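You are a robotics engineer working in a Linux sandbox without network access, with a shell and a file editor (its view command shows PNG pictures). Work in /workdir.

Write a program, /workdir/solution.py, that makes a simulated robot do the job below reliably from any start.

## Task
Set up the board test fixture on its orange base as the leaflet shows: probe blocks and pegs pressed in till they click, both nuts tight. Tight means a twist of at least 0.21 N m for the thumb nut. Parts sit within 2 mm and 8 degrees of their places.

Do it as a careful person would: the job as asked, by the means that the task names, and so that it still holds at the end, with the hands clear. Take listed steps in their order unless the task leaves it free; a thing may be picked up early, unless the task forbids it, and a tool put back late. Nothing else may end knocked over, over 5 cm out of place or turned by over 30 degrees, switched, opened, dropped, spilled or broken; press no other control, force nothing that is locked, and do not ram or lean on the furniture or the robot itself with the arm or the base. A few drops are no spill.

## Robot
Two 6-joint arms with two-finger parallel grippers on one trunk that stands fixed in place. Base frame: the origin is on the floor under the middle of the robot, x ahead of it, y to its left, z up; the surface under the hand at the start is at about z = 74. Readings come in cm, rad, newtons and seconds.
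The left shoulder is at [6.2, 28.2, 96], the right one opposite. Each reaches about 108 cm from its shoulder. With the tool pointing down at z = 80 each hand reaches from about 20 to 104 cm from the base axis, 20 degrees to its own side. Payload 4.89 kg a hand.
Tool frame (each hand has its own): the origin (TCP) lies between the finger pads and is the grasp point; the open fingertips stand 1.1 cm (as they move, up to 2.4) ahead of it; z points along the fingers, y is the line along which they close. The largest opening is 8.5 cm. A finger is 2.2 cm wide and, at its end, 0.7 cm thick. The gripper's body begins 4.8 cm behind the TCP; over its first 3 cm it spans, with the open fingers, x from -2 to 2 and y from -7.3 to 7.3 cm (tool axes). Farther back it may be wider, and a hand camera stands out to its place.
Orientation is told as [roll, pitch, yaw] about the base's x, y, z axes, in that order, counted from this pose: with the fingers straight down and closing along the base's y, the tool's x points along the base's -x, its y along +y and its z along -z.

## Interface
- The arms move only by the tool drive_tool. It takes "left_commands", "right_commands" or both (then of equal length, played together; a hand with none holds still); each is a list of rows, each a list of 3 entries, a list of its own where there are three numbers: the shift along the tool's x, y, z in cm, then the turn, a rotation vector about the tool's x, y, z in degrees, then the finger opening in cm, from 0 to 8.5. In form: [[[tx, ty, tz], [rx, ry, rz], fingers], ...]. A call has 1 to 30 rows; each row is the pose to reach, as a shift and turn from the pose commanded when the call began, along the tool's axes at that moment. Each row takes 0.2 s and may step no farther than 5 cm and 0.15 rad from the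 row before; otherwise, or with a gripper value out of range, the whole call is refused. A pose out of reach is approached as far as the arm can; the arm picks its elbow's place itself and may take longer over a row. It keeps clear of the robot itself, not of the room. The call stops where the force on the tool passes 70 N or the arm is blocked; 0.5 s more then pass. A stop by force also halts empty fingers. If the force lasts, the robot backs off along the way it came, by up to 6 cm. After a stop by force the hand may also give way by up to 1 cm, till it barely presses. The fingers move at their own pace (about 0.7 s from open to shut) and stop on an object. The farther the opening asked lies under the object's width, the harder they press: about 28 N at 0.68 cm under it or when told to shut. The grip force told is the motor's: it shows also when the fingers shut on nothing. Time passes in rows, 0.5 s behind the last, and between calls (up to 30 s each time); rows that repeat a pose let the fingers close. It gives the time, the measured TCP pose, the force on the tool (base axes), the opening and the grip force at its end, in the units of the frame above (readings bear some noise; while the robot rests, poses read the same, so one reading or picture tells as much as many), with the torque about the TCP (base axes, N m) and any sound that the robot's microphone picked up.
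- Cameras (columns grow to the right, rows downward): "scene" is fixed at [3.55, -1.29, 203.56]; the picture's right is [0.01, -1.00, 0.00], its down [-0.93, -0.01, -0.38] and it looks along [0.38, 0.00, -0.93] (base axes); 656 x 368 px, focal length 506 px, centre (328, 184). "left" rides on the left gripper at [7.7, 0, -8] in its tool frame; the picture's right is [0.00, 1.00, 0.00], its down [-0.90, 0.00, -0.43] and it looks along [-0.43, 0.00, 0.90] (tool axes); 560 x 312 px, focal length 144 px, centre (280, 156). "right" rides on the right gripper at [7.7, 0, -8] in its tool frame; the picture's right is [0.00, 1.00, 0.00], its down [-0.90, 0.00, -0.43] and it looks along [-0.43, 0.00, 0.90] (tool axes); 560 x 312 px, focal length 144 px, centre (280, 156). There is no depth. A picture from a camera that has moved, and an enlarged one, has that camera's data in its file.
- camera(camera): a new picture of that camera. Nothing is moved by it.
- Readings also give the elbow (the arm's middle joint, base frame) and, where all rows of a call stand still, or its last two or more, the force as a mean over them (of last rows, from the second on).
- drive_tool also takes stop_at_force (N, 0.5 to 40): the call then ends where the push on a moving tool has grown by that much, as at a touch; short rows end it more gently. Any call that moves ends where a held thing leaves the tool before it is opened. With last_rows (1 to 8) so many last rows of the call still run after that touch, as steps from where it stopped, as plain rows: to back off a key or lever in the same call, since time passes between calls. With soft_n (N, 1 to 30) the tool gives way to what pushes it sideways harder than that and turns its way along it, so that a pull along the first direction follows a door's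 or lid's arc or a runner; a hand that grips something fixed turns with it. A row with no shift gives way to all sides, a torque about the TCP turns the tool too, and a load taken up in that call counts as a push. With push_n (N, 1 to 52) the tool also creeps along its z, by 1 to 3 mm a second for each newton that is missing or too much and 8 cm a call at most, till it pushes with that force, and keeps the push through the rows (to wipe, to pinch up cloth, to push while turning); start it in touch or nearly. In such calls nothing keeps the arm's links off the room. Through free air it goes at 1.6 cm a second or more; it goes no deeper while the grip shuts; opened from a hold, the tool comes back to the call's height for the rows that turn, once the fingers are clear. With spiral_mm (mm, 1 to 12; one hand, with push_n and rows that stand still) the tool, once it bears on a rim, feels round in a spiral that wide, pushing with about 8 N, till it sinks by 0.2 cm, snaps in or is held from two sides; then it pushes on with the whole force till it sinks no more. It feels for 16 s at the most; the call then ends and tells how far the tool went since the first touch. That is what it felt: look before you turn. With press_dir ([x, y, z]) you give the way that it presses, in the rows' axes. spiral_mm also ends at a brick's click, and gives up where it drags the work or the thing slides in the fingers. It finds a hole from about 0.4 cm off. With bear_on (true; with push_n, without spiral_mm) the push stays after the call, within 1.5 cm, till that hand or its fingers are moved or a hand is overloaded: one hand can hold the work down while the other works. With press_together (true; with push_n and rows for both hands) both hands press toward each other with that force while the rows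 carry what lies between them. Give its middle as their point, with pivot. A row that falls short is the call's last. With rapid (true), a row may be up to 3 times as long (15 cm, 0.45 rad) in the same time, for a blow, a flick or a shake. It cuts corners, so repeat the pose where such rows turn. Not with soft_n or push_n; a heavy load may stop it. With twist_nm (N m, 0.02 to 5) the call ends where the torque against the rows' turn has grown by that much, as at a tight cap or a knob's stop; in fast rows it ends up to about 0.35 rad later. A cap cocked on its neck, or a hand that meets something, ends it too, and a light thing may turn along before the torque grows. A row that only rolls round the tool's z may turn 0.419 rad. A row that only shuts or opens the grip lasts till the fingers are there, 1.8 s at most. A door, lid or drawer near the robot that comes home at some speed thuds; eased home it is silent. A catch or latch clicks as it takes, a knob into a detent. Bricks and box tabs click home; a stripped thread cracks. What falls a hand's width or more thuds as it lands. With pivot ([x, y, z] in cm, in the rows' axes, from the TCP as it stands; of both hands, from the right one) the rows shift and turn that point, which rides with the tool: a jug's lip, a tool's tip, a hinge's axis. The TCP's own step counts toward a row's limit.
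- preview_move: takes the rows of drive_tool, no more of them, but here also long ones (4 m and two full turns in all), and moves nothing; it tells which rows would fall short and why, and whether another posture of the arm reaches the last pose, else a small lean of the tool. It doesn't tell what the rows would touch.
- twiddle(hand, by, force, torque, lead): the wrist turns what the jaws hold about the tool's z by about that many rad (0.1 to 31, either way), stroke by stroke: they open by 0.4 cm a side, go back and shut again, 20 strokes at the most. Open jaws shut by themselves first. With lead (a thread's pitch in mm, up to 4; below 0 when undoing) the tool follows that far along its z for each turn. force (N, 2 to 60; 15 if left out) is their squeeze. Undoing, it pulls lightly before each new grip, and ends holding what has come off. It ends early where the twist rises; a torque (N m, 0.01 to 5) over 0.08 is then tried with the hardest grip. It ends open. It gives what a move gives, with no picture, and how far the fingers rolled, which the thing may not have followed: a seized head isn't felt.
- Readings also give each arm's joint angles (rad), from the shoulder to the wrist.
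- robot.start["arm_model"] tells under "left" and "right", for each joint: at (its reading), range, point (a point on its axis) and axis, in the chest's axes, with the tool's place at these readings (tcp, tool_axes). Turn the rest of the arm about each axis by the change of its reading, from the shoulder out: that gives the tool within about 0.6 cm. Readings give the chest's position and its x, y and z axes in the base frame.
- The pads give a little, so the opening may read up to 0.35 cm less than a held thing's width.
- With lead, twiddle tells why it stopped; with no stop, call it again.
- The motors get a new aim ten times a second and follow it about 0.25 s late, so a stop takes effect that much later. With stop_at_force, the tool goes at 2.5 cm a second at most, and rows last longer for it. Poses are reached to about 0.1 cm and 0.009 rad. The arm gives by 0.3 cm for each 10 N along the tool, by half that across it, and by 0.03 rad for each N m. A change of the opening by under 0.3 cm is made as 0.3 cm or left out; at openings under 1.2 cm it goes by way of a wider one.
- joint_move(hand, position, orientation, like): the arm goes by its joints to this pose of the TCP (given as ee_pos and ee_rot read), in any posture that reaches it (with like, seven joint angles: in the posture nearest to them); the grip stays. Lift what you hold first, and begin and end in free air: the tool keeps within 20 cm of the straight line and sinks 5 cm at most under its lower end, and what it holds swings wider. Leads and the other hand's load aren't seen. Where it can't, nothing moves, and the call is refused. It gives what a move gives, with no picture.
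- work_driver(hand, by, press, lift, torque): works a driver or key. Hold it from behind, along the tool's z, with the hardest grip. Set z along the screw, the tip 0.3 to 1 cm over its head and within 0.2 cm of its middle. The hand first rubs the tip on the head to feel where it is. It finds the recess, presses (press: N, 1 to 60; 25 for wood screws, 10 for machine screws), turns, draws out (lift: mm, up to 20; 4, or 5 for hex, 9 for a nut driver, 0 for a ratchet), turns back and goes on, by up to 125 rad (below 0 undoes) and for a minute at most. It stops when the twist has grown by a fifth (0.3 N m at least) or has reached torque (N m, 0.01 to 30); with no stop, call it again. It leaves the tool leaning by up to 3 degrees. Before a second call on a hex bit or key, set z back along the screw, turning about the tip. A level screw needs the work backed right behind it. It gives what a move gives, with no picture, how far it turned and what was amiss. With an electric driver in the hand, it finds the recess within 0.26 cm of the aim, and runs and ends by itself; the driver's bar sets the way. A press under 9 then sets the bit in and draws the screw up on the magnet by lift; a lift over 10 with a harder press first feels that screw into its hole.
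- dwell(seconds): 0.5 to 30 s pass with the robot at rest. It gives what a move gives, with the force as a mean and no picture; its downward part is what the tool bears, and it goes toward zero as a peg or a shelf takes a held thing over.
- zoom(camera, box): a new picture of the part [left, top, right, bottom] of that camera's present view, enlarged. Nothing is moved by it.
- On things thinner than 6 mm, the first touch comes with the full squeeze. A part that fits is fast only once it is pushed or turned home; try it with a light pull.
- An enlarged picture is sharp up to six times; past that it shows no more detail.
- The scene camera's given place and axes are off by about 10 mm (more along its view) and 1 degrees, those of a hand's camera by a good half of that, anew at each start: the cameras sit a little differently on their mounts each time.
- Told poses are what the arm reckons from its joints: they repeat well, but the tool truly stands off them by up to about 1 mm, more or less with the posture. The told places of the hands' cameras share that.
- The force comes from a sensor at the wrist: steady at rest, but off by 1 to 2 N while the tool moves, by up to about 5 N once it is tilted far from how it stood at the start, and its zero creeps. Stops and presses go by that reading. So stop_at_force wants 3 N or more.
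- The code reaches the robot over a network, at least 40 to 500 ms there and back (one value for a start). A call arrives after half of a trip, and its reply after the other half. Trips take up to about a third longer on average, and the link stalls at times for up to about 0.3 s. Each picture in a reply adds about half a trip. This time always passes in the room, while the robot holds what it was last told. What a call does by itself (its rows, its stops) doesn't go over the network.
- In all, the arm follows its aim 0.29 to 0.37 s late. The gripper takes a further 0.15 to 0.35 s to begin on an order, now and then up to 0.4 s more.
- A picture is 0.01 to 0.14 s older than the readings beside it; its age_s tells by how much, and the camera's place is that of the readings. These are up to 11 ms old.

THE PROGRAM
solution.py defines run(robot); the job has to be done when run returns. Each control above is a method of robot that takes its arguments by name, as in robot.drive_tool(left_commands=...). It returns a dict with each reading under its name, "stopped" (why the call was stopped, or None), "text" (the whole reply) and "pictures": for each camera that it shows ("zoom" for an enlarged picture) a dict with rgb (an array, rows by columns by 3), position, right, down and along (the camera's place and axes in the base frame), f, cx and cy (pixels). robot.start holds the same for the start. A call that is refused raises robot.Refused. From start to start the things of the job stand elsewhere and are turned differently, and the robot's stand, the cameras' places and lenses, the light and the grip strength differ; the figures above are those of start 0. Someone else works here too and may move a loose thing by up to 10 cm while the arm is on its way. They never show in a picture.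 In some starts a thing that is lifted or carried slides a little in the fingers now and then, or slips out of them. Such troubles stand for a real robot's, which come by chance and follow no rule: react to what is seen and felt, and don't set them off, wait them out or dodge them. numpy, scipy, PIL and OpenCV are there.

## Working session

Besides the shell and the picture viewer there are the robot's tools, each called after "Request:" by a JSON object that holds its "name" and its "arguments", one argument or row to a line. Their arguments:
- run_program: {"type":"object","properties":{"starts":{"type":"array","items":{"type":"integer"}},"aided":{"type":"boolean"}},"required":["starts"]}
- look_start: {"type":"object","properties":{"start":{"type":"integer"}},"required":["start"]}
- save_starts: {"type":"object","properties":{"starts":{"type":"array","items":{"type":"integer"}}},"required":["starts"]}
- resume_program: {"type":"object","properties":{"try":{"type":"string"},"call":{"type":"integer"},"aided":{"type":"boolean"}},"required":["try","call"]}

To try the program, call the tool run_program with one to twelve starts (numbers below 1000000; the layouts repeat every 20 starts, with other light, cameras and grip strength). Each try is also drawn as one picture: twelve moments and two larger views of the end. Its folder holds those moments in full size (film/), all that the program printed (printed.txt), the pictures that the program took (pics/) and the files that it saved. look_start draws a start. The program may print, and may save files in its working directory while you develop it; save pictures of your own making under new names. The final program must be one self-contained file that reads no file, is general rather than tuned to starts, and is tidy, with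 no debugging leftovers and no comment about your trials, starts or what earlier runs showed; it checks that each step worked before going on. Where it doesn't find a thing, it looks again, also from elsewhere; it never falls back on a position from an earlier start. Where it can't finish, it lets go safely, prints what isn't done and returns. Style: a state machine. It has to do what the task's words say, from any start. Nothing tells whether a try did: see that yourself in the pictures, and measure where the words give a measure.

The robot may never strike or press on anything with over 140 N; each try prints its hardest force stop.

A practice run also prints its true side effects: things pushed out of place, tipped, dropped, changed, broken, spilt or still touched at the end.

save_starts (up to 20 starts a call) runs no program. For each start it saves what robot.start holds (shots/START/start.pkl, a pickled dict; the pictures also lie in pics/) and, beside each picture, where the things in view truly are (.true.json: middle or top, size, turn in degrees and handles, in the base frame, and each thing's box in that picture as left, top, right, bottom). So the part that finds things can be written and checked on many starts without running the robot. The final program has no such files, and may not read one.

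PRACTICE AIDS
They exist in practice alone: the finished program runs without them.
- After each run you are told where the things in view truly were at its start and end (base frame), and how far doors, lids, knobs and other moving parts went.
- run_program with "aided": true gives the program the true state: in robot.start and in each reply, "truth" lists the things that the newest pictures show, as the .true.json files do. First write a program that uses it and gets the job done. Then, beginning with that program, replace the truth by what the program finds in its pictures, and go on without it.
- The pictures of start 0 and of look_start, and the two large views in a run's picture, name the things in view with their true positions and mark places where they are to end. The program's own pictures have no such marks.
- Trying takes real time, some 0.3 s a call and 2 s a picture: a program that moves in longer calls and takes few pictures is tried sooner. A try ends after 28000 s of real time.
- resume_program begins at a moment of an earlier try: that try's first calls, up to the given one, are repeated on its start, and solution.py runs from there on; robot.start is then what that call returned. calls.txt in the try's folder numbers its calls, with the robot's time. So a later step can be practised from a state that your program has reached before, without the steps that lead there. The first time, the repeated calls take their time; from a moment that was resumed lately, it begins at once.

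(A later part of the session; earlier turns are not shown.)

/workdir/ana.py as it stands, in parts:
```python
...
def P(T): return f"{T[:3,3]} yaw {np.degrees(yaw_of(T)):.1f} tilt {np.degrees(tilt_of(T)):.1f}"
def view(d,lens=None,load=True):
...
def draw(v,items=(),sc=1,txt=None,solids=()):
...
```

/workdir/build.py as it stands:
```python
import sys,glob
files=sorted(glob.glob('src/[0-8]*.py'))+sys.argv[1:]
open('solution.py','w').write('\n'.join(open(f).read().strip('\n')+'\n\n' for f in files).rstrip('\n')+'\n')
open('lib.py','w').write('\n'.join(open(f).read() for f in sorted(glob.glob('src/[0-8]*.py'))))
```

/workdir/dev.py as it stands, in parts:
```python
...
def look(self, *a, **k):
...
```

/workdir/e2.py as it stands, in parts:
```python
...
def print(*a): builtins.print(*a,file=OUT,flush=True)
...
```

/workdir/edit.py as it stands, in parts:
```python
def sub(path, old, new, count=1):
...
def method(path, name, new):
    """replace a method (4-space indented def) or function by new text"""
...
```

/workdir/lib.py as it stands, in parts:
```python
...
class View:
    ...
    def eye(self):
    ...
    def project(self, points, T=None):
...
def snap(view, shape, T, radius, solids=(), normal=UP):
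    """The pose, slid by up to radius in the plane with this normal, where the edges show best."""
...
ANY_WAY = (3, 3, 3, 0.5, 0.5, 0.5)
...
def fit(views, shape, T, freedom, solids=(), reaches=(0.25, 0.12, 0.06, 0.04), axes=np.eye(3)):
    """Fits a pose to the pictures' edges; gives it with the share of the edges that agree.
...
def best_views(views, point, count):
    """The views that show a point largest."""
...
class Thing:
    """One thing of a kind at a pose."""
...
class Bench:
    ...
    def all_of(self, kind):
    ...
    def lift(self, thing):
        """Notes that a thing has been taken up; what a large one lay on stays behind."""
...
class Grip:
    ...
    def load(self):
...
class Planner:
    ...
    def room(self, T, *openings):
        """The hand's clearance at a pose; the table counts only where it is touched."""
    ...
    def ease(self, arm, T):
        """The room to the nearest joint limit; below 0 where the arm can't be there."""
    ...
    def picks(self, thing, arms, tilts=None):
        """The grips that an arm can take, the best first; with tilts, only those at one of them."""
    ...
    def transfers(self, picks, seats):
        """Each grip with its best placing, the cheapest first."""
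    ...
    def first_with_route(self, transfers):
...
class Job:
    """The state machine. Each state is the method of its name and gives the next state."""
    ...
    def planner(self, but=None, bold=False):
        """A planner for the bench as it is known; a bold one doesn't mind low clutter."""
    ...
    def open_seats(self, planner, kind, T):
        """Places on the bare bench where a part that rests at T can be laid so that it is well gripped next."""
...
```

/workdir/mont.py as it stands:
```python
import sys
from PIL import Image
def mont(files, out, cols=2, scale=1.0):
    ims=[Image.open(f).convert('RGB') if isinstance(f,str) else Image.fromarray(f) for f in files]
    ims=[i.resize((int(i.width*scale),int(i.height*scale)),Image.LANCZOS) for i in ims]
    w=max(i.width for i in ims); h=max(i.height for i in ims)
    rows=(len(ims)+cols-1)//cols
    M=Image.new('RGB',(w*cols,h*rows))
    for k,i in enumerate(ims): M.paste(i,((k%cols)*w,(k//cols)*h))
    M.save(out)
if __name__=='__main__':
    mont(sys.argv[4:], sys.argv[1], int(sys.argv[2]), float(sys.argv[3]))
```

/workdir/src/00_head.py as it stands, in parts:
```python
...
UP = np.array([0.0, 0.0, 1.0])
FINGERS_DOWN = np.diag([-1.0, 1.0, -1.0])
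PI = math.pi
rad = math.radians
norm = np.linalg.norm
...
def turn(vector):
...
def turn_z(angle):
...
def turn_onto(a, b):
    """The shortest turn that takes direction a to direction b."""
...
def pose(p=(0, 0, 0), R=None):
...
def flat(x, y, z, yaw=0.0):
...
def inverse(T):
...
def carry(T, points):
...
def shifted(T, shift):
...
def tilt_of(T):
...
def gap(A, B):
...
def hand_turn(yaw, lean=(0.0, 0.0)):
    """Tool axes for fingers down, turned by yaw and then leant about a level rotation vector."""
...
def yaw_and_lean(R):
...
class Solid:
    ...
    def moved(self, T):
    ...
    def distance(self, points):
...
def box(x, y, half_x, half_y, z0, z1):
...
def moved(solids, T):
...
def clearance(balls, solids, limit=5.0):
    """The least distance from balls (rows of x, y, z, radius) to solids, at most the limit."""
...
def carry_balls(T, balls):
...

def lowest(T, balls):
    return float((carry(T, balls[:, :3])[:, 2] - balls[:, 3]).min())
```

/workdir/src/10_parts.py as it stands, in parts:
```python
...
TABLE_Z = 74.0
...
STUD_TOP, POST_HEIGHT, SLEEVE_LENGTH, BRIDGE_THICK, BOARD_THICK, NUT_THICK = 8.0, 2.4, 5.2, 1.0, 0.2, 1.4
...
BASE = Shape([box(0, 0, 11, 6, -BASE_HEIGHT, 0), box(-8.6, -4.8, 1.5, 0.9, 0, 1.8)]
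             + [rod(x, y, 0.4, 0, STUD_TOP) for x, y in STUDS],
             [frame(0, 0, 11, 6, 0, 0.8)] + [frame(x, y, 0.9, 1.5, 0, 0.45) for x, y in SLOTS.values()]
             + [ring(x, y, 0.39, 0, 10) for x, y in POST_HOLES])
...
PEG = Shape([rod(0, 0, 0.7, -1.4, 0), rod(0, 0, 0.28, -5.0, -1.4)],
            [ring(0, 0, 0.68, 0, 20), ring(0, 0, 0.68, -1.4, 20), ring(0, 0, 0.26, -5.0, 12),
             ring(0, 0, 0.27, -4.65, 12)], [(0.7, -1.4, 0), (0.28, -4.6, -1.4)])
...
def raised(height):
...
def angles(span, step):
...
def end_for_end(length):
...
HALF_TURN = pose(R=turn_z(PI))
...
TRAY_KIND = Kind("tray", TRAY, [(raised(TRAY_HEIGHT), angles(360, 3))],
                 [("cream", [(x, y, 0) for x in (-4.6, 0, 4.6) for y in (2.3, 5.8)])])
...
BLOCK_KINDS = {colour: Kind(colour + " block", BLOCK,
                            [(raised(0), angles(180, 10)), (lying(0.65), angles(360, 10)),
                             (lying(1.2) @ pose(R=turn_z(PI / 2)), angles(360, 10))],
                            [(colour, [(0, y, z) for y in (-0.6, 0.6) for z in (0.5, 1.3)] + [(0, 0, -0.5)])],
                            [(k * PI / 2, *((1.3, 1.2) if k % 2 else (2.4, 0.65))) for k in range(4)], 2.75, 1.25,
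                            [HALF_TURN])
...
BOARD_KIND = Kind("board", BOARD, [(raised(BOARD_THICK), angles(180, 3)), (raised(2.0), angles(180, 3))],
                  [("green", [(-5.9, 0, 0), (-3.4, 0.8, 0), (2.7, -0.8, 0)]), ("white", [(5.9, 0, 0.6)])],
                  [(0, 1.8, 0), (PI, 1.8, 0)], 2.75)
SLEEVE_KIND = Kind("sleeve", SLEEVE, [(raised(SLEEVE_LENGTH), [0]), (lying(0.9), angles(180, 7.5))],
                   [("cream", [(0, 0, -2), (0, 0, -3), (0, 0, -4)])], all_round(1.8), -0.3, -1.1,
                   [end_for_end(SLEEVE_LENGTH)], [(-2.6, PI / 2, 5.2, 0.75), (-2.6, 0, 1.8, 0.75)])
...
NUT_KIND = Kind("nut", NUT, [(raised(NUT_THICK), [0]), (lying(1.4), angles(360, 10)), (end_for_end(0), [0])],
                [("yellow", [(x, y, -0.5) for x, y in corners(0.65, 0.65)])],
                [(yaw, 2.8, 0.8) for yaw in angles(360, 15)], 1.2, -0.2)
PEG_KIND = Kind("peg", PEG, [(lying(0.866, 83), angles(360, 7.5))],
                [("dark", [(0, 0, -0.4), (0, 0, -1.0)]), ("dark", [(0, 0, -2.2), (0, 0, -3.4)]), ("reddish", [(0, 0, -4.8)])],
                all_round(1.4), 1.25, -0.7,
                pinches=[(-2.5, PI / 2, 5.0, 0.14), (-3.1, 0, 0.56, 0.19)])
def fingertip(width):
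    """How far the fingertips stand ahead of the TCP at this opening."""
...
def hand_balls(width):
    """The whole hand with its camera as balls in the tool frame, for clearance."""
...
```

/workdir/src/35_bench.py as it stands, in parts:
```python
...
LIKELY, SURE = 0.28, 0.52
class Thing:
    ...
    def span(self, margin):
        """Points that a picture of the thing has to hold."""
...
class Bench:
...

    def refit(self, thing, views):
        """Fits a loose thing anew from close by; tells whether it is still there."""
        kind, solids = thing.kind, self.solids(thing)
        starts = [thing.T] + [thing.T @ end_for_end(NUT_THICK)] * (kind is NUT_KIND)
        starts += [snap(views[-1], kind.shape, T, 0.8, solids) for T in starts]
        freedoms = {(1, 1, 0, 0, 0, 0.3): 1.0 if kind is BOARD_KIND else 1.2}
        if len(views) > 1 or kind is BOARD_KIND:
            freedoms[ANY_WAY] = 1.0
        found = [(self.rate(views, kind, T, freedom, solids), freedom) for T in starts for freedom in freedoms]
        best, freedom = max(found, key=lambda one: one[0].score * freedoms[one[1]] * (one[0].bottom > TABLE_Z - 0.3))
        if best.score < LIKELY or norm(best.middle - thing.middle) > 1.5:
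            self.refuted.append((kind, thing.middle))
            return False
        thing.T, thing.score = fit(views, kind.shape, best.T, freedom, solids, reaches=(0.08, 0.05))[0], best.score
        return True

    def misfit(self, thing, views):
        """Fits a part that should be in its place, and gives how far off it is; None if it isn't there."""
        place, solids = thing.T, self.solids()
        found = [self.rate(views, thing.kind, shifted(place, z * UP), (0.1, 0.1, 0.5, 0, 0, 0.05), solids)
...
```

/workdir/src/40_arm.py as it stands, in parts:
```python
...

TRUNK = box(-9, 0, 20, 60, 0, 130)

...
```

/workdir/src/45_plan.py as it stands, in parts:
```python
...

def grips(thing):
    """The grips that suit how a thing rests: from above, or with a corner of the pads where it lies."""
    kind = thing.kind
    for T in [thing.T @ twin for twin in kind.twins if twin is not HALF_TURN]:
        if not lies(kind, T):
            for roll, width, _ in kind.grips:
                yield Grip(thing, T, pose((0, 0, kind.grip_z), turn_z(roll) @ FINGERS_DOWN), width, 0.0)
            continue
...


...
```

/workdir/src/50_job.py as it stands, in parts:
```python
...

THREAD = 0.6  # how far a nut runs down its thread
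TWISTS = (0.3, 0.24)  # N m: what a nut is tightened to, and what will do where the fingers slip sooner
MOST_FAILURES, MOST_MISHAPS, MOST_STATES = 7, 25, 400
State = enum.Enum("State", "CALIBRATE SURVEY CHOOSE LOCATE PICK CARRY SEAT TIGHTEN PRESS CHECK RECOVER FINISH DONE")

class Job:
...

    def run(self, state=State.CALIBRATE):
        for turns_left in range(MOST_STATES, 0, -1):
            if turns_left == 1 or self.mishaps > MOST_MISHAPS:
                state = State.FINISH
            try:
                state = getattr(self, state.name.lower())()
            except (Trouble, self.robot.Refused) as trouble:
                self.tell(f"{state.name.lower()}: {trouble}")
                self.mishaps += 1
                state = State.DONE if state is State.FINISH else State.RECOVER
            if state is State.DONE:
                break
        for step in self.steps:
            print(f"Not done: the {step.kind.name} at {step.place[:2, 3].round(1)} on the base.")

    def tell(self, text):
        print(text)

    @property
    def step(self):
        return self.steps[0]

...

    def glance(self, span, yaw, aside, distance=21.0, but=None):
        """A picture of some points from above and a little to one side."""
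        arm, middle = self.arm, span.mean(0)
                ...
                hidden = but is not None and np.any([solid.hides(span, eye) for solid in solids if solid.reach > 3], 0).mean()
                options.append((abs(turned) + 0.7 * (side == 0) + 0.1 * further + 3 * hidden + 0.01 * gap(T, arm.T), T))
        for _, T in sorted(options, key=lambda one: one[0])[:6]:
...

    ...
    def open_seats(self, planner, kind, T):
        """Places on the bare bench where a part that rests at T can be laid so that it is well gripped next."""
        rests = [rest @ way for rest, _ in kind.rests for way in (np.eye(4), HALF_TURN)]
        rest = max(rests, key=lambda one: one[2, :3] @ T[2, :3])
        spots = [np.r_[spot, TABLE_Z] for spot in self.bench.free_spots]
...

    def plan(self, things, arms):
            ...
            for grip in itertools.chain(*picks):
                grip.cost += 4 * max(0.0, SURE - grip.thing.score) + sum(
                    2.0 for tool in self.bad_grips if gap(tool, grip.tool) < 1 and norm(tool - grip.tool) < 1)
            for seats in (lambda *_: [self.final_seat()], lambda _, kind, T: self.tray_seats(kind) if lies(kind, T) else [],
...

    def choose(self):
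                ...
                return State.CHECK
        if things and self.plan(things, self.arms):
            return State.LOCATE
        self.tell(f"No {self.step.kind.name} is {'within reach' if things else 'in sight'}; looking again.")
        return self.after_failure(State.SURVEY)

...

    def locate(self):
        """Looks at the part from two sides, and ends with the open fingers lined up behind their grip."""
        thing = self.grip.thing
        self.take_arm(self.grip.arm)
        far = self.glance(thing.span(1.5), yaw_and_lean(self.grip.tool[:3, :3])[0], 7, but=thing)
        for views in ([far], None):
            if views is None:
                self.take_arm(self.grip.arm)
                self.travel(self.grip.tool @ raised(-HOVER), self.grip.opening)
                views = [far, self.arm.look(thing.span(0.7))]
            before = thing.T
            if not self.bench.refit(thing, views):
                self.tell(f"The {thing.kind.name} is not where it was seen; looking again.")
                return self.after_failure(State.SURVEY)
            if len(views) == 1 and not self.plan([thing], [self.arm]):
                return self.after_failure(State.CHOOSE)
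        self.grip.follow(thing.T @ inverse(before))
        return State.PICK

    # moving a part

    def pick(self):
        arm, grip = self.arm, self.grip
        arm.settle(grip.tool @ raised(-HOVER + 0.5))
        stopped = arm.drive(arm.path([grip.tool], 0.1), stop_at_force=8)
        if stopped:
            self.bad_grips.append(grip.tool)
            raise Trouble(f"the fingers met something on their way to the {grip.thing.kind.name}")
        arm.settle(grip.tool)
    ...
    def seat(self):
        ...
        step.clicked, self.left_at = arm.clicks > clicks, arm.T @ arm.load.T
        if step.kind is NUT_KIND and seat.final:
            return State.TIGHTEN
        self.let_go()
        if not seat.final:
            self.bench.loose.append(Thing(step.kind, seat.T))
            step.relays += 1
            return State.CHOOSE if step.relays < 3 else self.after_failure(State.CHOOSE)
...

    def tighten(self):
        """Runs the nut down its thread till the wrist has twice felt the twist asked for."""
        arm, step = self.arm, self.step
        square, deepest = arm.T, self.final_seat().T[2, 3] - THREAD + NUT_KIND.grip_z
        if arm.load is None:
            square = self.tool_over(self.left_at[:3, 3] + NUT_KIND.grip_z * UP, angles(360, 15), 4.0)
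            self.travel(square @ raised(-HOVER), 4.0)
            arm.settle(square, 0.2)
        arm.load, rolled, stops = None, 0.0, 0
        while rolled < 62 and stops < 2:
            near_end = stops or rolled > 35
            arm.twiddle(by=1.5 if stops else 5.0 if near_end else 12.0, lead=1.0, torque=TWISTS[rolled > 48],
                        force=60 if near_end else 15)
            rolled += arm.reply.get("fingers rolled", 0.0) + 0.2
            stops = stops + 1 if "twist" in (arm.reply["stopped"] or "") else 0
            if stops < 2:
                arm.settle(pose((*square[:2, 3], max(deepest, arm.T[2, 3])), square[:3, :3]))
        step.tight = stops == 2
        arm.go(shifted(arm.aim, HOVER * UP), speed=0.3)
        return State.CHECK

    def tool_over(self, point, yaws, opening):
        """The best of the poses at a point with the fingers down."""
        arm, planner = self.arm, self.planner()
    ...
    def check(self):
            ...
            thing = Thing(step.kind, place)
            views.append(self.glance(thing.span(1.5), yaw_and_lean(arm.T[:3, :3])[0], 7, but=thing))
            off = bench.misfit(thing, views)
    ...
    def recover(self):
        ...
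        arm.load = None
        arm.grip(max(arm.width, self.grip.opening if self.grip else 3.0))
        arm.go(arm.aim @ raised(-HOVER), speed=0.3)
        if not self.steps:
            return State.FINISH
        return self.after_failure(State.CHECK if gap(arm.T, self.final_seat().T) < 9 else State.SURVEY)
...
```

```bash
cd /workdir && python - <<'E'
from edit import *
s=open('src/00_head.py').read().replace('\n\n\n\ndef lowest','\n\n\ndef lowest'); open('src/00_head.py','w').write(s)
method('35_bench.py','refit','''
    def refit(self, thing, views):
        """Fits a loose thing anew from close by; tells whether it is still there."""
        kind, solids = thing.kind, self.solids(thing)
        starts = [thing.T] + [thing.T @ end_for_end(NUT_THICK)] * (kind is NUT_KIND)
        starts += [snap(views[-1], kind.shape, T, 0.8, solids) for T in starts]
        freedoms = {(1, 1, 0, 0, 0, 0.3): 1.0 if kind is BOARD_KIND else 1.2}
        if len(views) > 1 or kind is BOARD_KIND:
            freedoms[ANY_WAY] = 1.0
        found = [(self.rate(views, kind, T, freedom, solids), freedom) for T in starts for freedom in freedoms]
        best, freedom = max(found, key=lambda one: one[0].score * freedoms[one[1]] * (one[0].bottom > TABLE_Z - 0.3))
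        if best.score < LIKELY or norm(best.middle - thing.middle) > 1.5:
            return False
        T = fit(views, kind.shape, best.T, freedom, solids, reaches=(0.08, 0.05))[0]
        if kind.is_round and T[:3, 2] @ thing.T[:3, 2] > 0:
            T[:3, :3] = turn_onto(thing.T[:3, 2], T[:3, 2]) @ thing.T[:3, :3]
        thing.T, thing.score = T, best.score
        return True
''')
sub('45_plan.py','''    kind = thing.kind
    for T in [thing.T''','''    kind = thing.kind
    if kind is NUT_KIND and tilt_of(thing.T) > rad(145):
        yield from righting_grips(thing)
        return
    for T in [thing.T''')
sub('45_plan.py','''def grips(thing):''','''def righting_grips(nut):
    """Slanting grips on a nut that lies upside down, by which it can be stood on its rim."""
    for spin, (roll, side), tilt in itertools.product(angles(360, 15), ((0, 1), (PI, -1)), (rad(120), rad(135))):
        R = turn_z(roll) @ FINGERS_DOWN @ turn((0, side * tilt, 0))
        edge = -np.sign(R[0, 0]) * R[:, 0]
        corner = np.array([max(0.0, -2.2 * edge[0] - 1.25), 0, -0.13])
        yield Grip(nut, nut.T @ flat(0, 0, 0, spin), pose(corner + 1.1 * edge - fingertip(2.8) * R[:, 2], R), 2.8, tilt)


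def grips(thing):''')
sub('50_job.py','''        rests = [rest @ way for rest, _ in kind.rests for way in (np.eye(4), HALF_TURN)]
        rest = max(rests, key=lambda one: one[2, :3] @ T[2, :3])''','''        rests = [rest @ way for rest, _ in kind.rests for way in (np.eye(4), HALF_TURN) if rest[2, 2] > -0.5]
        rest = max(rests, key=lambda one: round(one[2, :3] @ T[2, :3]))''')
sub('50_job.py','''THREAD = 0.6  # how far a nut runs down its thread
TWISTS = (0.3, 0.24)  # N m: what a nut is tightened to, and what will do where the fingers slip sooner
''','''THREAD = 0.6  # how far a nut runs down its thread
RUN_DOWN = [(12.0, 0.24)] * 4 + [(5.0, 0.24), (3.0, 0.215), (3.0, 0.215)]  # turns, each with the twist (N m) that ends it
FIRM_TWIST = 0.3
''')
sub('50_job.py','''                self.mishaps += 1
''','''                self.mishaps += 1
                if state in (State.LOCATE, State.PICK):
                    self.bad_grips.append(self.grip.tool)
''')
s=open('src/50_job.py').read().replace("            self.bad_grips.append(grip.tool)\n",""); open('src/50_job.py','w').write(s)
sub('50_job.py','''    def glance(self, span, yaw, aside, distance=21.0, but=None):
        """A picture of some points from above and a little to one side."""''','''    def glance(self, span, yaw, aside, distance=21.0, but=None, unlike=()):
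        """A picture of some points from above and a little to one side, from elsewhere than the unlike views."""''')
sub('50_job.py','''                options.append((abs(turned) + 0.7 * (side == 0) + 0.1 * further + 3 * hidden + 0.01 * gap(T, arm.T), T))''',
'''                cost = abs(turned) + 0.7 * (side == 0) + 0.1 * further + 3 * hidden + 0.01 * gap(T, arm.T)
                options.append((cost + 3 * sum(norm((eye - view.eye)[:2]) < 6 for view in unlike), T))''')
sub('50_job.py','''        if things and self.plan(things, self.arms):
            return State.LOCATE
''','''        for some in ([thing for thing in things if thing.score > SURE], [thing for thing in things if thing.score <= SURE]):
            if some and self.plan(some, self.arms):
                return State.LOCATE
''')
sub('50_job.py','''                grip.cost += 4 * max(0.0, SURE - grip.thing.score) + sum(
                    2.0 for tool in self.bad_grips if gap(tool, grip.tool) < 1 and norm(tool - grip.tool) < 1)''','''                grip.cost += 4 * max(0.0, SURE - grip.thing.score) + sum(
                    2.0 for tool in self.bad_grips if gap(tool, grip.tool) < 1.5 and norm((tool - grip.tool)[:3, :3]) < 0.6)''')
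method('50_job.py','locate','''
    def locate(self):
        """Looks at the part from two sides, and ends with the open fingers lined up behind their grip."""
        thing, views = self.grip.thing, []
        self.take_arm(self.grip.arm)
        for _ in range(2):
            views.append(self.glance(thing.span(1.5), yaw_and_lean(self.grip.tool[:3, :3])[0], 7, but=thing, unlike=views))
            there = self.bench.refit(thing, views)
            if there and thing.score > SURE:
                break
        for _ in range(3):
            if not there:
                self.tell(f"The {thing.kind.name} is not where it was seen; looking again.")
                self.bench.refuted.append((thing.kind, thing.middle))
                return self.after_failure(State.SURVEY)
            if not self.plan([thing], [self.arm]):
                break
            self.travel(self.grip.tool @ raised(-HOVER), self.grip.opening)
            views.append(self.arm.look(thing.span(0.7)))
            before, planned = thing.T, self.grip.tool
            there = self.bench.refit(thing, views)
            self.grip.follow(thing.T @ inverse(before))
            if there and gap(planned, self.grip.tool) < 0.6 and norm((planned - self.grip.tool)[:3, :3]) < 0.2:
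                return State.PICK
        return self.after_failure(State.CHOOSE)
''')
sub('50_job.py','''        if step.kind is NUT_KIND and seat.final:
            return State.TIGHTEN
        self.let_go()
''','''        if step.kind is NUT_KIND and seat.final:
            if self.grip.tilt:
                self.let_go()
            return State.TIGHTEN
        self.let_go()
''')
method('50_job.py','tighten','''
    def tighten(self):
        """Runs the nut down its thread till the wrist feels it grow tight, and then tries for a firmer twist."""
        arm, step, square = self.arm, self.step, self.arm.T
        if arm.load is None:
            square = self.tool_over(self.left_at[:3, 3] + NUT_KIND.grip_z * UP, angles(360, 15), 4.0)
            self.travel(square @ raised(-HOVER), 4.0)
            arm.settle(square, 0.2)
        arm.load = None
        step.tight = any(self.turn_nut(square, by, twist, 15)
                         and (self.turn_nut(square, 1.5, FIRM_TWIST, 60) or self.turn_nut(square, 1.5, twist, 60))
                         for by, twist in RUN_DOWN)
        arm.go(shifted(arm.aim, HOVER * UP), speed=0.3)
        return State.CHECK

    def turn_nut(self, square, by, twist, squeeze):
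        """Turns the nut on and sets the hand square over it again; tells whether the twist was reached."""
        arm, deepest = self.arm, self.final_seat().T[2, 3] - THREAD + NUT_KIND.grip_z
        arm.twiddle(by=by, lead=1.0, torque=twist, force=squeeze)
        reached = "twist" in (arm.reply["stopped"] or "")
        arm.settle(pose((*square[:2, 3], max(deepest, arm.T[2, 3])), square[:3, :3]))
        return reached
''')
sub('50_job.py','''yaw_and_lean(arm.T[:3, :3])[0], 7, but=thing))''','''yaw_and_lean(arm.T[:3, :3])[0], 7, but=thing, unlike=views))''')
sub('50_job.py','''        arm.grip(max(arm.width, self.grip.opening if self.grip else 3.0))
        arm.go(arm.aim @ raised(-HOVER), speed=0.3)
''','''        arm.grip(max(arm.width, self.grip.opening if self.grip else 3.0))
        arm.drive(arm.path([arm.aim @ raised(-HOVER)], 0.3))
        arm.aim = arm.T
''')
method('50_job.py','finish','''
    def set_down(self):
        """Lays a part that can't be fitted on a bare spot of the bench."""
        arm, obstacles = self.arm, self.bench.obstacles()
        hang = arm.aim[2, 3] - lowest(arm.aim, self.hand_and_load())
        goals = [pose((*spot, TABLE_Z + hang + 1.5), arm.aim[:3, :3]) for spot in self.bench.free_spots]
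        goals = [T for T in goals if arm.posture(T) and clearance(carry_balls(T, self.hand_and_load()), obstacles) > 1]
        if goals:
            self.travel(min(goals, key=lambda T: gap(T, arm.T)))
        arm.lower(TABLE_Z + hang - 0.1, (TABLE_Z + hang,), 5)
        self.let_go()
        return State.FINISH

    def finish(self):
        if self.arm.load:
            return State.SET_DOWN
        for arm in self.arms:
            self.rise(arm, 100)
        go_together({arm: arm.parking for arm in self.arms})
        return State.DONE
''')
sub('50_job.py','RECOVER FINISH DONE','RECOVER SET_DOWN "\n                           "FINISH DONE')
method('50_job.py','run','''
    def run(self, state=State.CALIBRATE):
        for count in range(MOST_STATES + 4):
            if (count >= MOST_STATES or self.mishaps > MOST_MISHAPS) and state is not State.SET_DOWN:
                state = State.FINISH
            try:
                state = getattr(self, state.name.lower())()
            except (Trouble, self.robot.Refused) as trouble:
                self.tell(f"{state.name.lower()}: {trouble}")
                state = self.after_trouble(state)
            if state is State.DONE:
                break
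        for step in self.steps:
            print(f"Not done: the {step.kind.name} at {step.place[:2, 3].round(1)} on the base.")

    def after_trouble(self, state):
        self.mishaps += 1
        if state in (State.LOCATE, State.PICK):
            self.bad_grips.append(self.grip.tool)
        return State.DONE if state in (State.SET_DOWN, State.FINISH) else State.RECOVER
''')
E
python build.py dev.py; cat t25.py; cat t26.py
```

```text
from t20 import *
KINDS={k.name:k for k in [TRAY_KIND,PLATE_KIND,*COUNTS]}
def bench(s):
    d=pickle.load(open(f'data/b{s}.pkl','rb')); B=Bench(d['base'])
    B.loose=[Thing(KINDS[n],T,sc) for n,T,sc in d['loose']]; B.clutter=[Solid(T,h) for T,h in d['clutter']]; B.free_spots=d['free']; return B
def arms(s):
    class F: start=pickle.load(open(f'shots/{s}/start.pkl','rb'))
    return [Arm(F,h) for h in ('left','right')]
SEQ=[(BLOCK_KINDS[c],(*SLOTS[c],0),0,.9,0) for c in SLOTS]+[(POST_KIND,(*p,0),0,1.15,0.4) for p in POST_HOLES]+[(BOARD_KIND,(0,0,2.6),2.6,1,0)]+[(SLEEVE_KIND,(*p,5.2),0,8,0) for p in STUDS]+[(BRIDGE_KIND,(0,0,6.2),0,2.8,0)]+[(NUT_KIND,(*p,7.6),6.2,1.8,0) for p in STUDS]+[(PEG_KIND,(*p,7.6),6.2,3.6,2.0) for p in PEG_HOLES]
if __name__=='__main__':
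 for s in map(int,sys.argv[1:]):
    B=bench(s); A=arms(s); out=[]; t0=time.time()
    for kind,p,floor,entry,slack in SEQ:
        seat=Seat(B.base@pose(p),B.base[2,3]+floor,entry,slack,True)
        th=B.all_of(kind)[0]; P=Planner(B.obstacles(th)); picks=P.picks(th,A); best=None
        for g in picks[:30]:
            if best and g.cost>best[0]: break
            pl=P.placings(g.arm,g.tool,Thing(kind,inverse(g.G)),g.width,[seat])
            if pl:
                c=g.cost+pl[0][0]+(1.5*abs(g.tilt-PI/4) if g.tilt else 0)
                if best is None or c<best[0]: best=(c,g,pl[0])
        if best: 
            c,g,pl=best; load=Thing(kind,inverse(g.G))
            r=P.route(g.arm,shifted(g.tool,(0,0,1.5)),shifted(pl[2],(0,0,entry+0.8)),np.vstack([hand_balls(g.width),load.balls()]))
            out.append(f"{kind.name[:3]}{g.arm.side[0].upper()}{np.degrees(g.tilt):.0f}:{P.room(g.tool,g.opening,g.width):.2f}{'n' if g.opening-g.width<1 else ''}{'' if r else 'NOROUTE'}" if g.tilt or c>2.2 or not r else '.')
        else: out.append(f"{kind.name[:3]}:RELAY({' '.join('%.0f/%.2f'%(np.degrees(g.tilt),P.room(g.tool,g.opening,g.width)) for g in picks[:2])})")
        B.loose.remove(th); B.fitted.append(Thing(kind,pose(p)))
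    print(s,'%.0fs'%(time.time()-t0),' '.join(out),flush=True)
from t25 import *
ims=[]
for s in (1,5,7,16,19,8,0,11):
    B=bench(s); A=arms(s)
    B.loose=[t for t in B.loose if t.kind in (TRAY_KIND,PLATE_KIND,PEG_KIND)]
    for th in B.all_of(PEG_KIND):
        P=Planner(B.obstacles(th)); best=max(((P.room(g.tool,g.width+.7,g.width),np.degrees(g.tilt)) for g in grips(th)))
        if best[0]<0.4:
            W,_=surv(s); v=best_views(W,th.middle,12); v=min(v,key=lambda v:norm((v.eye-th.middle)[:2]))
            im=draw(v,[(PEG,th.T)],3,' '); u=(v.project(th.middle)*3).astype(int); im=np.pad(im,((200,200),(200,200),(0,0)))[u[1]:u[1]+400,u[0]:u[0]+400].copy()
            cv2.putText(im,f'{s} {best[0]:.2f} {best[1]:.0f}',(3,20),0,.7,(255,255,0),2); ims.append(im)
            pts=carry(th.T,[(0,0,0),(0,0,-1.4),(0,0,-5)])
            print(s,np.round(best,2),th.middle,[(n,so.distance(pts).round(2)) for n,so in (('base',BASE.solids[0].moved(B.base)),('tray',B.all_of(TRAY_KIND)[0].solids[0]))+tuple(('clut',c) for c in B.clutter) if so.distance(pts).min()<4])
mont(ims,'v/a.png',4,1)
```

```bash
cd /workdir && cat > t41.py <<'E'
from t25 import *
def job_for(s):
    class F: start=pickle.load(open(f'shots/{s}/start.pkl','rb'))
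    j=Job(F); j.bench=bench(s); return j
def simulate(j,out,upto=0):
    B=j.bench
    while len(j.steps)>upto:
        st=j.step; k=st.kind
        if not j.plan(B.all_of(k),j.arms): out.append(k.name+':FAIL'); B.loose.remove(B.all_of(k)[0])
        else:
            g=j.grip; P=j.planner(g.thing); room=P.room(g.tool,g.opening,g.width)
            if g.tilt or not j.seat_aim.final or g.cost>1.2: out.append(f"{k.name[:3]}{g.arm.side[0].upper()}{np.degrees(g.tilt):.0f}:{room:.2f}{'' if j.seat_aim.final else '>relay'}")
            B.lift(g.thing); g.arm.T=j.seat_aim.T@g.G
            if not j.seat_aim.final:
                B.loose.append(Thing(k,j.seat_aim.T)); st.relays+=1
                if st.relays<4: continue
        B.fitted.append(Thing(k,shifted(st.place,-THREAD*UP*(k is NUT_KIND)))); j.steps.pop(0)
if __name__=='__main__':
  for s in map(int,sys.argv[1:]):
    j=job_for(s); out=[]; t0=time.time(); simulate(j,out)
    print(s,'%.0fs'%(time.time()-t0),' '.join(out),flush=True)
E
(OMP_NUM_THREADS=1 python t41.py 0 1 2 3 4 5 6 7 8 9 > /tmp/a.txt 2>&1 & OMP_NUM_THREADS=1 python t41.py 10 11 12 13 14 15 16 17 18 19 > /tmp/b.txt 2>&1; wait); cat /tmp/a.txt /tmp/b.txt
```

```text
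0 8s redL0:0.36 yelL0:0.36 pegL45:0.60 pegR45:0.60 pegR60:0.12 pegL90:0.60>relay pegL45:0.60
1 6s redL0:0.36 yelL0:0.36 pegL60:0.60 pegL60:0.60 pegR60:0.12 peg:FAIL
2 9s redL0:0.36 yelL0:0.36 bluL0:0.36 sleeve:FAIL briL0:0.29 pegL45:0.60 pegR45:0.60 pegL75:0.60>relay pegR45:0.60 pegR90:0.35>relay pegR45:0.60
3 18s redL0:0.36 yelL0:0.36 bluL0:0.36 greL0:0.36 nut:FAIL pegL45:0.60 pegL45:0.60 pegL90:0.60>relay pegR45:0.60 pegL105:0.60>relay pegL45:0.60
4 8s redL0:0.36 yelL0:0.36 sleR45:0.60 pegR45:0.60 pegL45:0.60 pegL45:0.60 pegR90:0.60>relay pegR45:0.60
5 25s redL0:0.36 yelL0:0.36 pegL45:0.60 pegL75:0.60>relay pegL60:0.60 pegL90:0.60>relay pegL75:0.60>relay pegL75:0.60>relay pegL75:0.60>relay pegL75:0.60>relay pegL75:0.60>relay pegL75:0.60>relay pegL75:0.60>relay
6 9s redL0:0.36 yelL0:0.36 pegL45:0.60 pegL45:0.60 pegL60:0.60 pegL90:0.60>relay pegL45:0.60
7 11s redL0:0.36 yelL0:0.36 pegL60:0.60 pegL120:0.60>relay pegL30:0.60 pegL180:0.36>relay pegL45:0.60 peg:FAIL
8 10s redL0:0.36 yelL0:0.36 pegL45:0.60 pegR45:0.60 pegR90:0.37>relay pegR45:0.51 pegR105:0.38>relay pegR45:0.60
9 16s redL0:0.36 yelL0:0.36 blue block:FAIL post:FAIL pegL45:0.60 pegL60:0.60>relay pegL45:0.60 pegL60:0.60>relay pegL45:0.60 pegL105:0.60>relay pegL45:0.60
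10 7s red block:FAIL yelL0:0.36 blue block:FAIL post:FAIL post:FAIL pegL45:0.60 pegR60:0.60 pegL60:0.56 pegR30:-1.05
11 8s redL0:0.36 yelL0:0.36 post:FAIL sleeve:FAIL pegL45:0.60 pegR75:0.60>relay pegR45:0.60 pegL90:0.60>relay pegL30:0.60 pegL60:0.04
12 7s redL0:0.36 yelL0:0.36 sleeve:FAIL sleeve:FAIL nutL0:0.24 nutR0:0.24 pegL45:0.56 pegL60:0.60 pegL60:0.60 pegL135:0.58>relay pegL30:0.60
13 18s redL0:0.36 yelL0:0.36 sleR45:0.35 pegL45:0.60 pegL45:0.60 pegL60:0.60>relay pegL45:0.60 pegR75:0.60>relay pegR45:0.60
14 8s redL0:0.36 yelL0:0.26 pegL45:0.60 pegR45:0.60 pegL45:0.60 pegL60:0.60
15 14s redL0:0.36 yelL0:0.36 nut:FAIL pegR45:0.60 pegL45:0.60 pegL60:0.60>relay pegL60:0.60 pegL90:0.60>relay pegL45:0.60
16 8s redL0:0.36 yelL0:0.36 sleeve:FAIL nut:FAIL pegL45:0.60 pegR45:0.55 pegR60:0.42 pegL90:-0.10>relay pegR45:0.60
17 9s redL0:0.36 yelL0:0.36 blue block:FAIL post:FAIL nut:FAIL nut:FAIL pegL45:0.60 pegR30:0.60 pegL45:0.60 pegL60:0.60>relay pegL45:0.60
18 12s redL0:0.36 yelL0:0.36 pegL60:0.40 pegL75:0.60>relay pegL45:0.60 pegR75:0.60>relay pegL30:0.60 pegL105:0.46>relay pegL45:0.60
19 9s redL0:0.36 yelL0:0.36 bluL0:0.36 greL0:0.36 sleR45:0.60 pegL45:0.60 pegR60:0.35 pegL60:0.60 pegL180:0.30>relay pegL45:0.60
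```

```bash
cd /workdir && cat > t42.py <<'E'
from t41 import *
for s,k in ((2,SLEEVE_KIND),(10,BLOCK_KINDS['red']),(3,NUT_KIND),(12,SLEEVE_KIND),(17,NUT_KIND)):
    j=job_for(s)
    for th in j.bench.all_of(k):
        for a in j.arms:
            T=pose(th.middle+3*UP,hand_turn(0)); p=a.posture(T)
            print(s,th.middle,a.side,None if p is None else [(round(float((so.distance(p[2][:,:3])-p[2][:,3]).min()),1),p[2][(so.distance(p[2][:,:3])-p[2][:,3]).argmin(),:3].round(0)) for so in a.keep_out])
E
python t42.py
```

```text
2 [ 49.14 -24.26  77.4 ] left [(22.5, array([ 38.,   7., 115.])), (-4.8, array([ 46., -21., 105.]))]
2 [ 49.14 -24.26  77.4 ] right [(11.6, array([ 27., -40., 124.])), (40.2, array([ 49., -24., 105.]))]
2 [ 42.09 -40.38  76.6 ] left [(19.5, array([ 36., -30., 104.])), (-14.4, array([ 37., -32., 104.]))]
2 [ 42.09 -40.38  76.6 ] right [(2.1, array([ 18., -46., 124.])), (52.2, array([ 31., -36., 104.]))]
10 [42.43 24.39 78.65] left [(5.2, array([ 21.,  40., 125.])), (40.2, array([ 42.,  24., 106.]))]
10 [42.43 24.39 78.65] right [(18.3, array([ 34.,  -8., 118.])), (-8.6, array([ 42.,  24., 106.]))]
3 [ 38.14 -32.88  74.7 ] left [(15.5, array([ 32., -23., 102.])), (-13.1, array([ 38., -33., 102.]))]
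3 [ 38.14 -32.88  74.7 ] right [(2.0, array([ 18., -44., 124.])), (47.0, array([ 26., -31., 102.]))]
3 [ 71.65 -19.64  74.7 ] left [(36.5, array([ 52.,  10., 106.])), (12.6, array([ 62., -13., 102.]))]
3 [ 71.65 -19.64  74.7 ] right [(30.4, array([ 46., -37., 117.])), (39.2, array([ 60., -21., 102.]))]
12 [ 34.45 -16.01  76.6 ] left [(10.8, array([ 27.,  -7., 104.])), (-0.2, array([ 34., -16., 104.]))]
12 [ 34.45 -16.01  76.6 ] right [(4.0, array([ 19., -37., 124.])), (31.8, array([ 34., -16., 104.]))]
12 [ 32.09 -24.52  76.6 ] left [(9.5, array([ 26., -14., 104.])), (-8.7, array([ 32., -25., 104.]))]
12 [ 32.09 -24.52  76.6 ] right [(-2.1, array([ 13., -41., 125.])), (40.3, array([ 32., -25., 104.]))]
17 [ 33.23 -16.12  74.7 ] left [(9.8, array([ 26.,  -7., 102.])), (-0.3, array([ 33., -16., 102.]))]
17 [ 33.23 -16.12  74.7 ] right [(4.7, array([ 20., -36., 123.])), (31.9, array([ 33., -16., 102.]))]
17 [ 34.7 -23.1  74.7] left [(11.7, array([ 28., -13., 102.])), (-7.3, array([ 35., -23., 102.]))]
17 [ 34.7 -23.1  74.7] right [(2.8, array([ 18., -40., 124.])), (38.9, array([ 35., -23., 102.]))]
```

```bash
cd /workdir && sed -i 's/TRUNK = box(-9, 0, 20, 60, 0, 130)/TRUNK = box(-9.5, 0, 20, 60, 0, 106)/' src/40_arm.py && python build.py dev.py && python - <<'E'
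from ana import *
rows=pickle.load(open('/tmp/rows.pkl','rb'))
def cls(t):
    return 'body' if "robot's body" in t else 'arm' if 'other arm' in t else 'j6' if 'joint 6' in t else 'ok' if 'every row' in t else 'misc'
solids=[TRUNK,box(13,51,33,30,84,160)]
for c in ('ok','body','arm'):
    v=[(clearance(r[2],solids,30), r[1][:3,3]) for r in rows if cls(r[3])==c]
    bad=[a<0.5 for a,b in v]
    print(c,sum(bad),len(v),[x for x,b in zip(v,bad) if not b] if c!='ok' else '')
E
(OMP_NUM_THREADS=1 python t41.py 0 1 2 3 4 5 6 7 8 9 > /tmp/a.txt 2>&1 & OMP_NUM_THREADS=1 python t41.py 10 11 12 13 14 15 16 17 18 19 > /tmp/b.txt 2>&1; wait); cat /tmp/a.txt /tmp/b.txt | sed -E 's/(red|yel|blu|gre)L0:0.36 //g'
```

```text
ok 173 417 
body 12 13 [(2.172077028690814, array([ 29.5 , -33.29,  88.2 ]))]
arm 34 34 []
0 8s pegL45:0.60 pegR45:0.60 pegR60:0.12 pegL90:0.60>relay pegL45:0.60
1 7s pegL60:0.60 pegL60:0.60 pegR60:0.12 peg:FAIL
2 8s briR0:0.29 pegL45:0.60 pegL45:0.60 pegR60:0.60 pegL105:0.59>relay pegR45:0.60
3 9s pegL45:0.60 pegL45:0.60 pegR90:0.60>relay pegL45:0.60 pegL105:0.60>relay pegL45:0.60
4 9s sleR45:0.60 pegR45:0.60 pegL45:0.60 pegL45:0.60 pegR90:0.60>relay pegR45:0.60
5 8s pegL45:0.60 pegL45:0.60 pegL60:0.60 pegL180:0.37>relay pegL45:0.60
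6 8s pegL45:0.60 pegL45:0.60 pegL60:0.60 pegL90:0.60>relay pegL45:0.60
7 9s pegL60:0.60 pegL105:0.60>relay pegL30:0.60 pegL180:0.36>relay pegL45:0.60 peg:FAIL
8 9s pegL45:0.60 pegR45:0.60 pegR90:0.37>relay pegR45:0.51 pegR105:0.38>relay pegR45:0.60
9 9s pegL45:0.60 pegL60:0.60 pegL60:0.60>relay pegL45:0.60 pegL90:0.60>relay pegL45:0.60
10 8s pegL45:0.60 pegR60:0.60 pegL60:0.56 pegR30:-1.05
11 11s pegL45:0.60 pegR75:0.60>relay pegR45:0.60 pegL90:0.60>relay pegL45:0.60 pegL75:0.40>relay pegL45:0.60
12 8s nutR0:0.24 nutR0:0.24 pegR45:0.56 pegL60:0.60 pegL60:0.60 pegL135:0.58>relay pegL30:0.60
13 9s sleR45:0.35 pegL45:0.60 pegL45:0.60 pegL60:0.60>relay pegL45:0.60 pegR75:0.60>relay pegR45:0.60
14 8s yelL0:0.26 pegL45:0.60 pegR45:0.60 pegL45:0.60 pegL60:0.60
15 8s pegR45:0.60 pegL45:0.60 pegL60:0.60 pegL90:0.60>relay pegL45:0.60
16 8s pegR45:0.55 pegL45:0.60 pegR60:0.42 pegL180:0.60>relay pegR45:0.60
17 8s pegL45:0.60 pegL45:0.60 pegR30:0.60 pegL60:0.60>relay pegL45:0.60
18 11s pegL60:0.40 pegL75:0.60>relay pegL45:0.60 pegR75:0.60>relay pegL30:0.60 pegL105:0.46>relay pegL45:0.60
19 7s sleR45:0.60 pegL45:0.60 pegL60:0.60 pegR60:0.35 pegL180:0.30>relay pegL45:0.60
```

```bash
cd /workdir && cat > t43.py <<'E'
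from t41 import *
from t27 import why
ims=[]
for s in (1,7,10,0,19,5):
    j=job_for(s); B=j.bench; simulate(j,[],1)
    for th in B.all_of(PEG_KIND):
        W,_=surv(s); vs=sorted(best_views(W,th.middle,12),key=lambda v:norm((v.eye-th.middle)[:2]))
        for v in vs[:2 if s in (1,7,10) else 1]:
            im=draw(v,[(PEG,th.T)],2,' '); u=(v.project(th.middle)*2).astype(int); im=np.pad(im,((160,160),(160,160),(0,0)))[u[1]:u[1]+320,u[0]:u[0]+320].copy()
            cv2.putText(im,f'{s}',(3,20),0,.7,(255,255,0),2); ims.append(im)
        pts=carry(th.T,[(0,0,0),(0,0,-1.4),(0,0,-5)])
        print(s,th.middle,[(n,so.distance(pts).round(2)) for n,so in (('base',BASE.solids[0].moved(B.base)),('tray',B.all_of(TRAY_KIND)[0].solids[0]))+tuple(('clut',c) for c in B.clutter) if so.distance(pts).min()<4])
        if s in (1,7,10): why(B,th,4)
mont(ims,'v/a.png',3,1)
E
python t43.py
```

```text
1 [65.8  16.38 74.56] [('base', array([3.4, 2.9, 1.6])), ('tray', array([1.77, 2.31, 3.72]))]
   (np.float64(-0.09), 'base0', 180, 5.0, array([-0.7,  3.8, -1. ,  0.4]), 0.15)
   (np.float64(-0.09), 'base0', 180, 5.0, array([ 0.7, -3.8, -1. ,  0.4]), 0.15)
   (np.float64(-0.16), 'base1', 212, 0.56, array([ 0.6, -2.8, -2.6,  1. ]), 0.23)
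   (np.float64(-0.16), 'base1', 212, 0.56, array([-0.6,  2.8, -2.6,  1. ]), 0.23)
7 [54.32 17.06 74.56] [('base', array([3.11, 3.07, 2.94])), ('tray', array([1.54, 1.59, 1.71]))]
   (np.float64(0.47), 'tray', 212, 5.0, array([-1.2,  3.6, -2.6,  0.8]), 0.15)
   (np.float64(0.06), 'tray', 180, 5.0, array([-1.2,  3.6, -2.6,  0.8]), 0.15)
   (np.float64(-0.18), 'tray', 212, 5.0, array([-0.8, -3.2,  1.6,  0.4]), 0.15)
   (np.float64(-0.71), 'base2', 212, 5.0, array([-4. ,  0.7, -9.2,  1.8]), 0.15)
10 [44.56  3.9  74.56] [('base', array([4.63, 4.01, 2.42])), ('clut', array([1.05, 1.85, 3.91]))]
   (np.float64(0.74), 'clut1', 180, 0.56, array([0.7, 1.6, 1.3, 0.4]), 0.16)
   (np.float64(0.74), 'clut1', 180, 0.56, array([-0.7, -1.6,  1.3,  0.4]), 0.16)
   (np.float64(0.68), 'base0', 212, 0.56, array([-0.7, -1.6, -0.5,  0.4]), 0.09)
   (np.float64(0.68), 'base0', 212, 0.56, array([ 0.7,  1.6, -0.5,  0.4]), 0.09)
0 [75.23 20.02 74.56] [('tray', array([7.4, 6.2, 3.1]))]
19 [72.83 15.22 74.56] [('tray', array([2.48, 2.62, 3.46]))]
5 [53.   17.79 74.56] [('tray', array([2.33, 2.38, 2.96])), ('clut', array([3.78, 3.57, 3.01]))]
```

View /workdir/v/a.png

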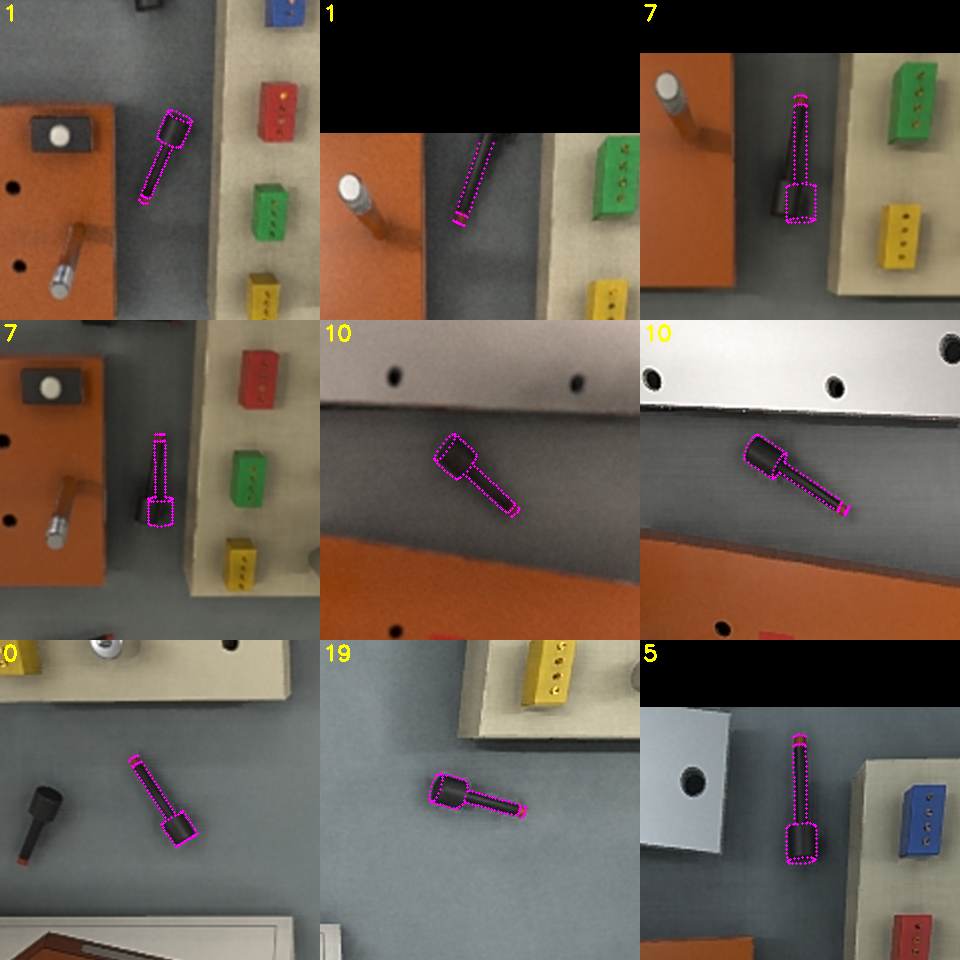

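```bash
cd /workdir && cat > t44.py <<'E'
from t41 import *
def why(j,th,n=6):
    B=j.bench
    obs=[(t.kind.name,s) for t in B.loose if t is not th for s in t.solids]+[('base%d'%i,s.moved(B.base)) for i,s in enumerate(BASE.solids)]+[(t.kind.name,s.moved(B.base)) for t in B.fitted for s in t.solids]+[('clut%.0f'%c.half[2],c) for c in B.clutter if any(c is o for o in B.obstacles(th))]
    R=[]; P=j.planner(th)
    for g in grips(th):
        own=hand_balls(g.width+.8); b=carry_balls(g.tool,own); d=[((s.distance(b[:,:3])-b[:,3]),n) for n,s in obs]
        dd,nm=min(d,key=lambda x:x[0].min()); R.append((float(round(dd.min(),2)),nm,round(np.degrees(g.tilt)),g.width,own[dd.argmin()].round(1),round(lowest(g.tool,own)-74,2),'hover %.2f'%P.room(g.tool@raised(-HOVER),g.width+.8),['%.2f'%P.ease(a,g.tool) for a in j.arms]))
    for r in sorted(R,key=lambda r:-r[0])[:n]: print('  ',r)
if __name__=='__main__':
  for s in map(int,sys.argv[1:]):
    j=job_for(s); B=j.bench; simulate(j,[],1); th=B.all_of(PEG_KIND)[0]; print(s); why(j,th)
    P=j.planner(th); pk=P.picks(th,j.arms); print(len(pk),'picks')
    if pk:
        se=j.open_seats(P,PEG_KIND,pk[0].T); tr=P.transfers(pk,se); print(len(se),len(tr),P.first_with_route(tr))
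E
python t44.py 1 7 10
```

```text
1
   (-0.27, 'tray', 212, 5.0, array([-0.7,  3.8,  0.8,  0.4]), 0.15, 'hover -0.38', ['1.19', '0.76'])
   (-0.51, 'tray', 90, 1.4, array([-0.7, -2. ,  1.3,  0.4]), 0.1, 'hover 0.15', ['0.04', '0.83'])
   (-0.52, 'bridge', 180, 5.0, array([ 0.6, -5.7, -6.5,  1. ]), 0.15, 'hover -0.90', ['1.19', '0.79'])
   (-0.54, 'nut', 180, 5.0, array([-4. ,  0.7, -9.2,  1.8]), 0.15, 'hover -0.90', ['1.19', '0.48'])
   (-0.65, 'base1', 90, 1.4, array([ 0.6,  3.2, -2.6,  1. ]), 0.01, 'hover -0.06', ['0.03', '0.81'])
   (-0.68, 'nut', 212, 5.0, array([-4. ,  0.7, -9.2,  1.8]), 0.15, 'hover -0.38', ['1.19', '0.48'])
0 picks
7
   (0.06, 'tray', 180, 5.0, array([-1.2,  3.6, -2.6,  0.8]), 0.15, 'hover 0.60', ['0.69', '1.04'])
   (-0.18, 'tray', 212, 5.0, array([-0.8, -3.2,  1.6,  0.4]), 0.15, 'hover 0.09', ['0.68', '1.04'])
   (-0.3, 'peg', 212, 5.0, array([ 8.3,  0.7, -9.1,  1.2]), 0.15, 'hover 0.60', ['0.70', '1.05'])
   (-0.94, 'tray', 75, 1.4, array([ 0.7, -2. , -0.5,  0.4]), 0.35, 'hover -0.37', ['0.10', '0.49'])
   (-0.94, 'tray', 75, 1.4, array([-0.7,  2. , -0.5,  0.4]), 0.35, 'hover -0.37', ['0.93', '0.96'])
   (-0.95, 'tray', 60, 1.4, array([ 0.7, -2. , -0.5,  0.4]), 0.27, 'hover -0.25', ['0.06', '0.41'])
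0 picks
10
   (-0.11, 'bridge', 212, 0.56, array([-0.6, -5.9, -7.2,  1. ]), 0.23, 'hover 0.60', ['0.76', '1.05'])
   (-0.11, 'bridge', 212, 0.56, array([ 0.6,  5.9, -7.2,  1. ]), 0.23, 'hover 0.60', ['0.76', '0.15'])
   (-0.18, 'clut1', 212, 5.0, array([ 0.7, -3.8,  0.8,  0.4]), 0.15, 'hover 0.59', ['0.77', '1.05'])
   (-0.24, 'peg', 212, 5.0, array([ 8.3, -0.7, -9.1,  1.2]), 0.15, 'hover 0.59', ['0.01', '1.05'])
   (-0.35, 'bridge', 180, 0.56, array([-0.6, -5.9, -7.2,  1. ]), 0.16, 'hover 0.60', ['0.76', '1.07'])
   (-0.35, 'bridge', 180, 0.56, array([ 0.6,  5.9, -7.2,  1. ]), 0.16, 'hover 0.60', ['0.76', '0.15'])
0 picks
```

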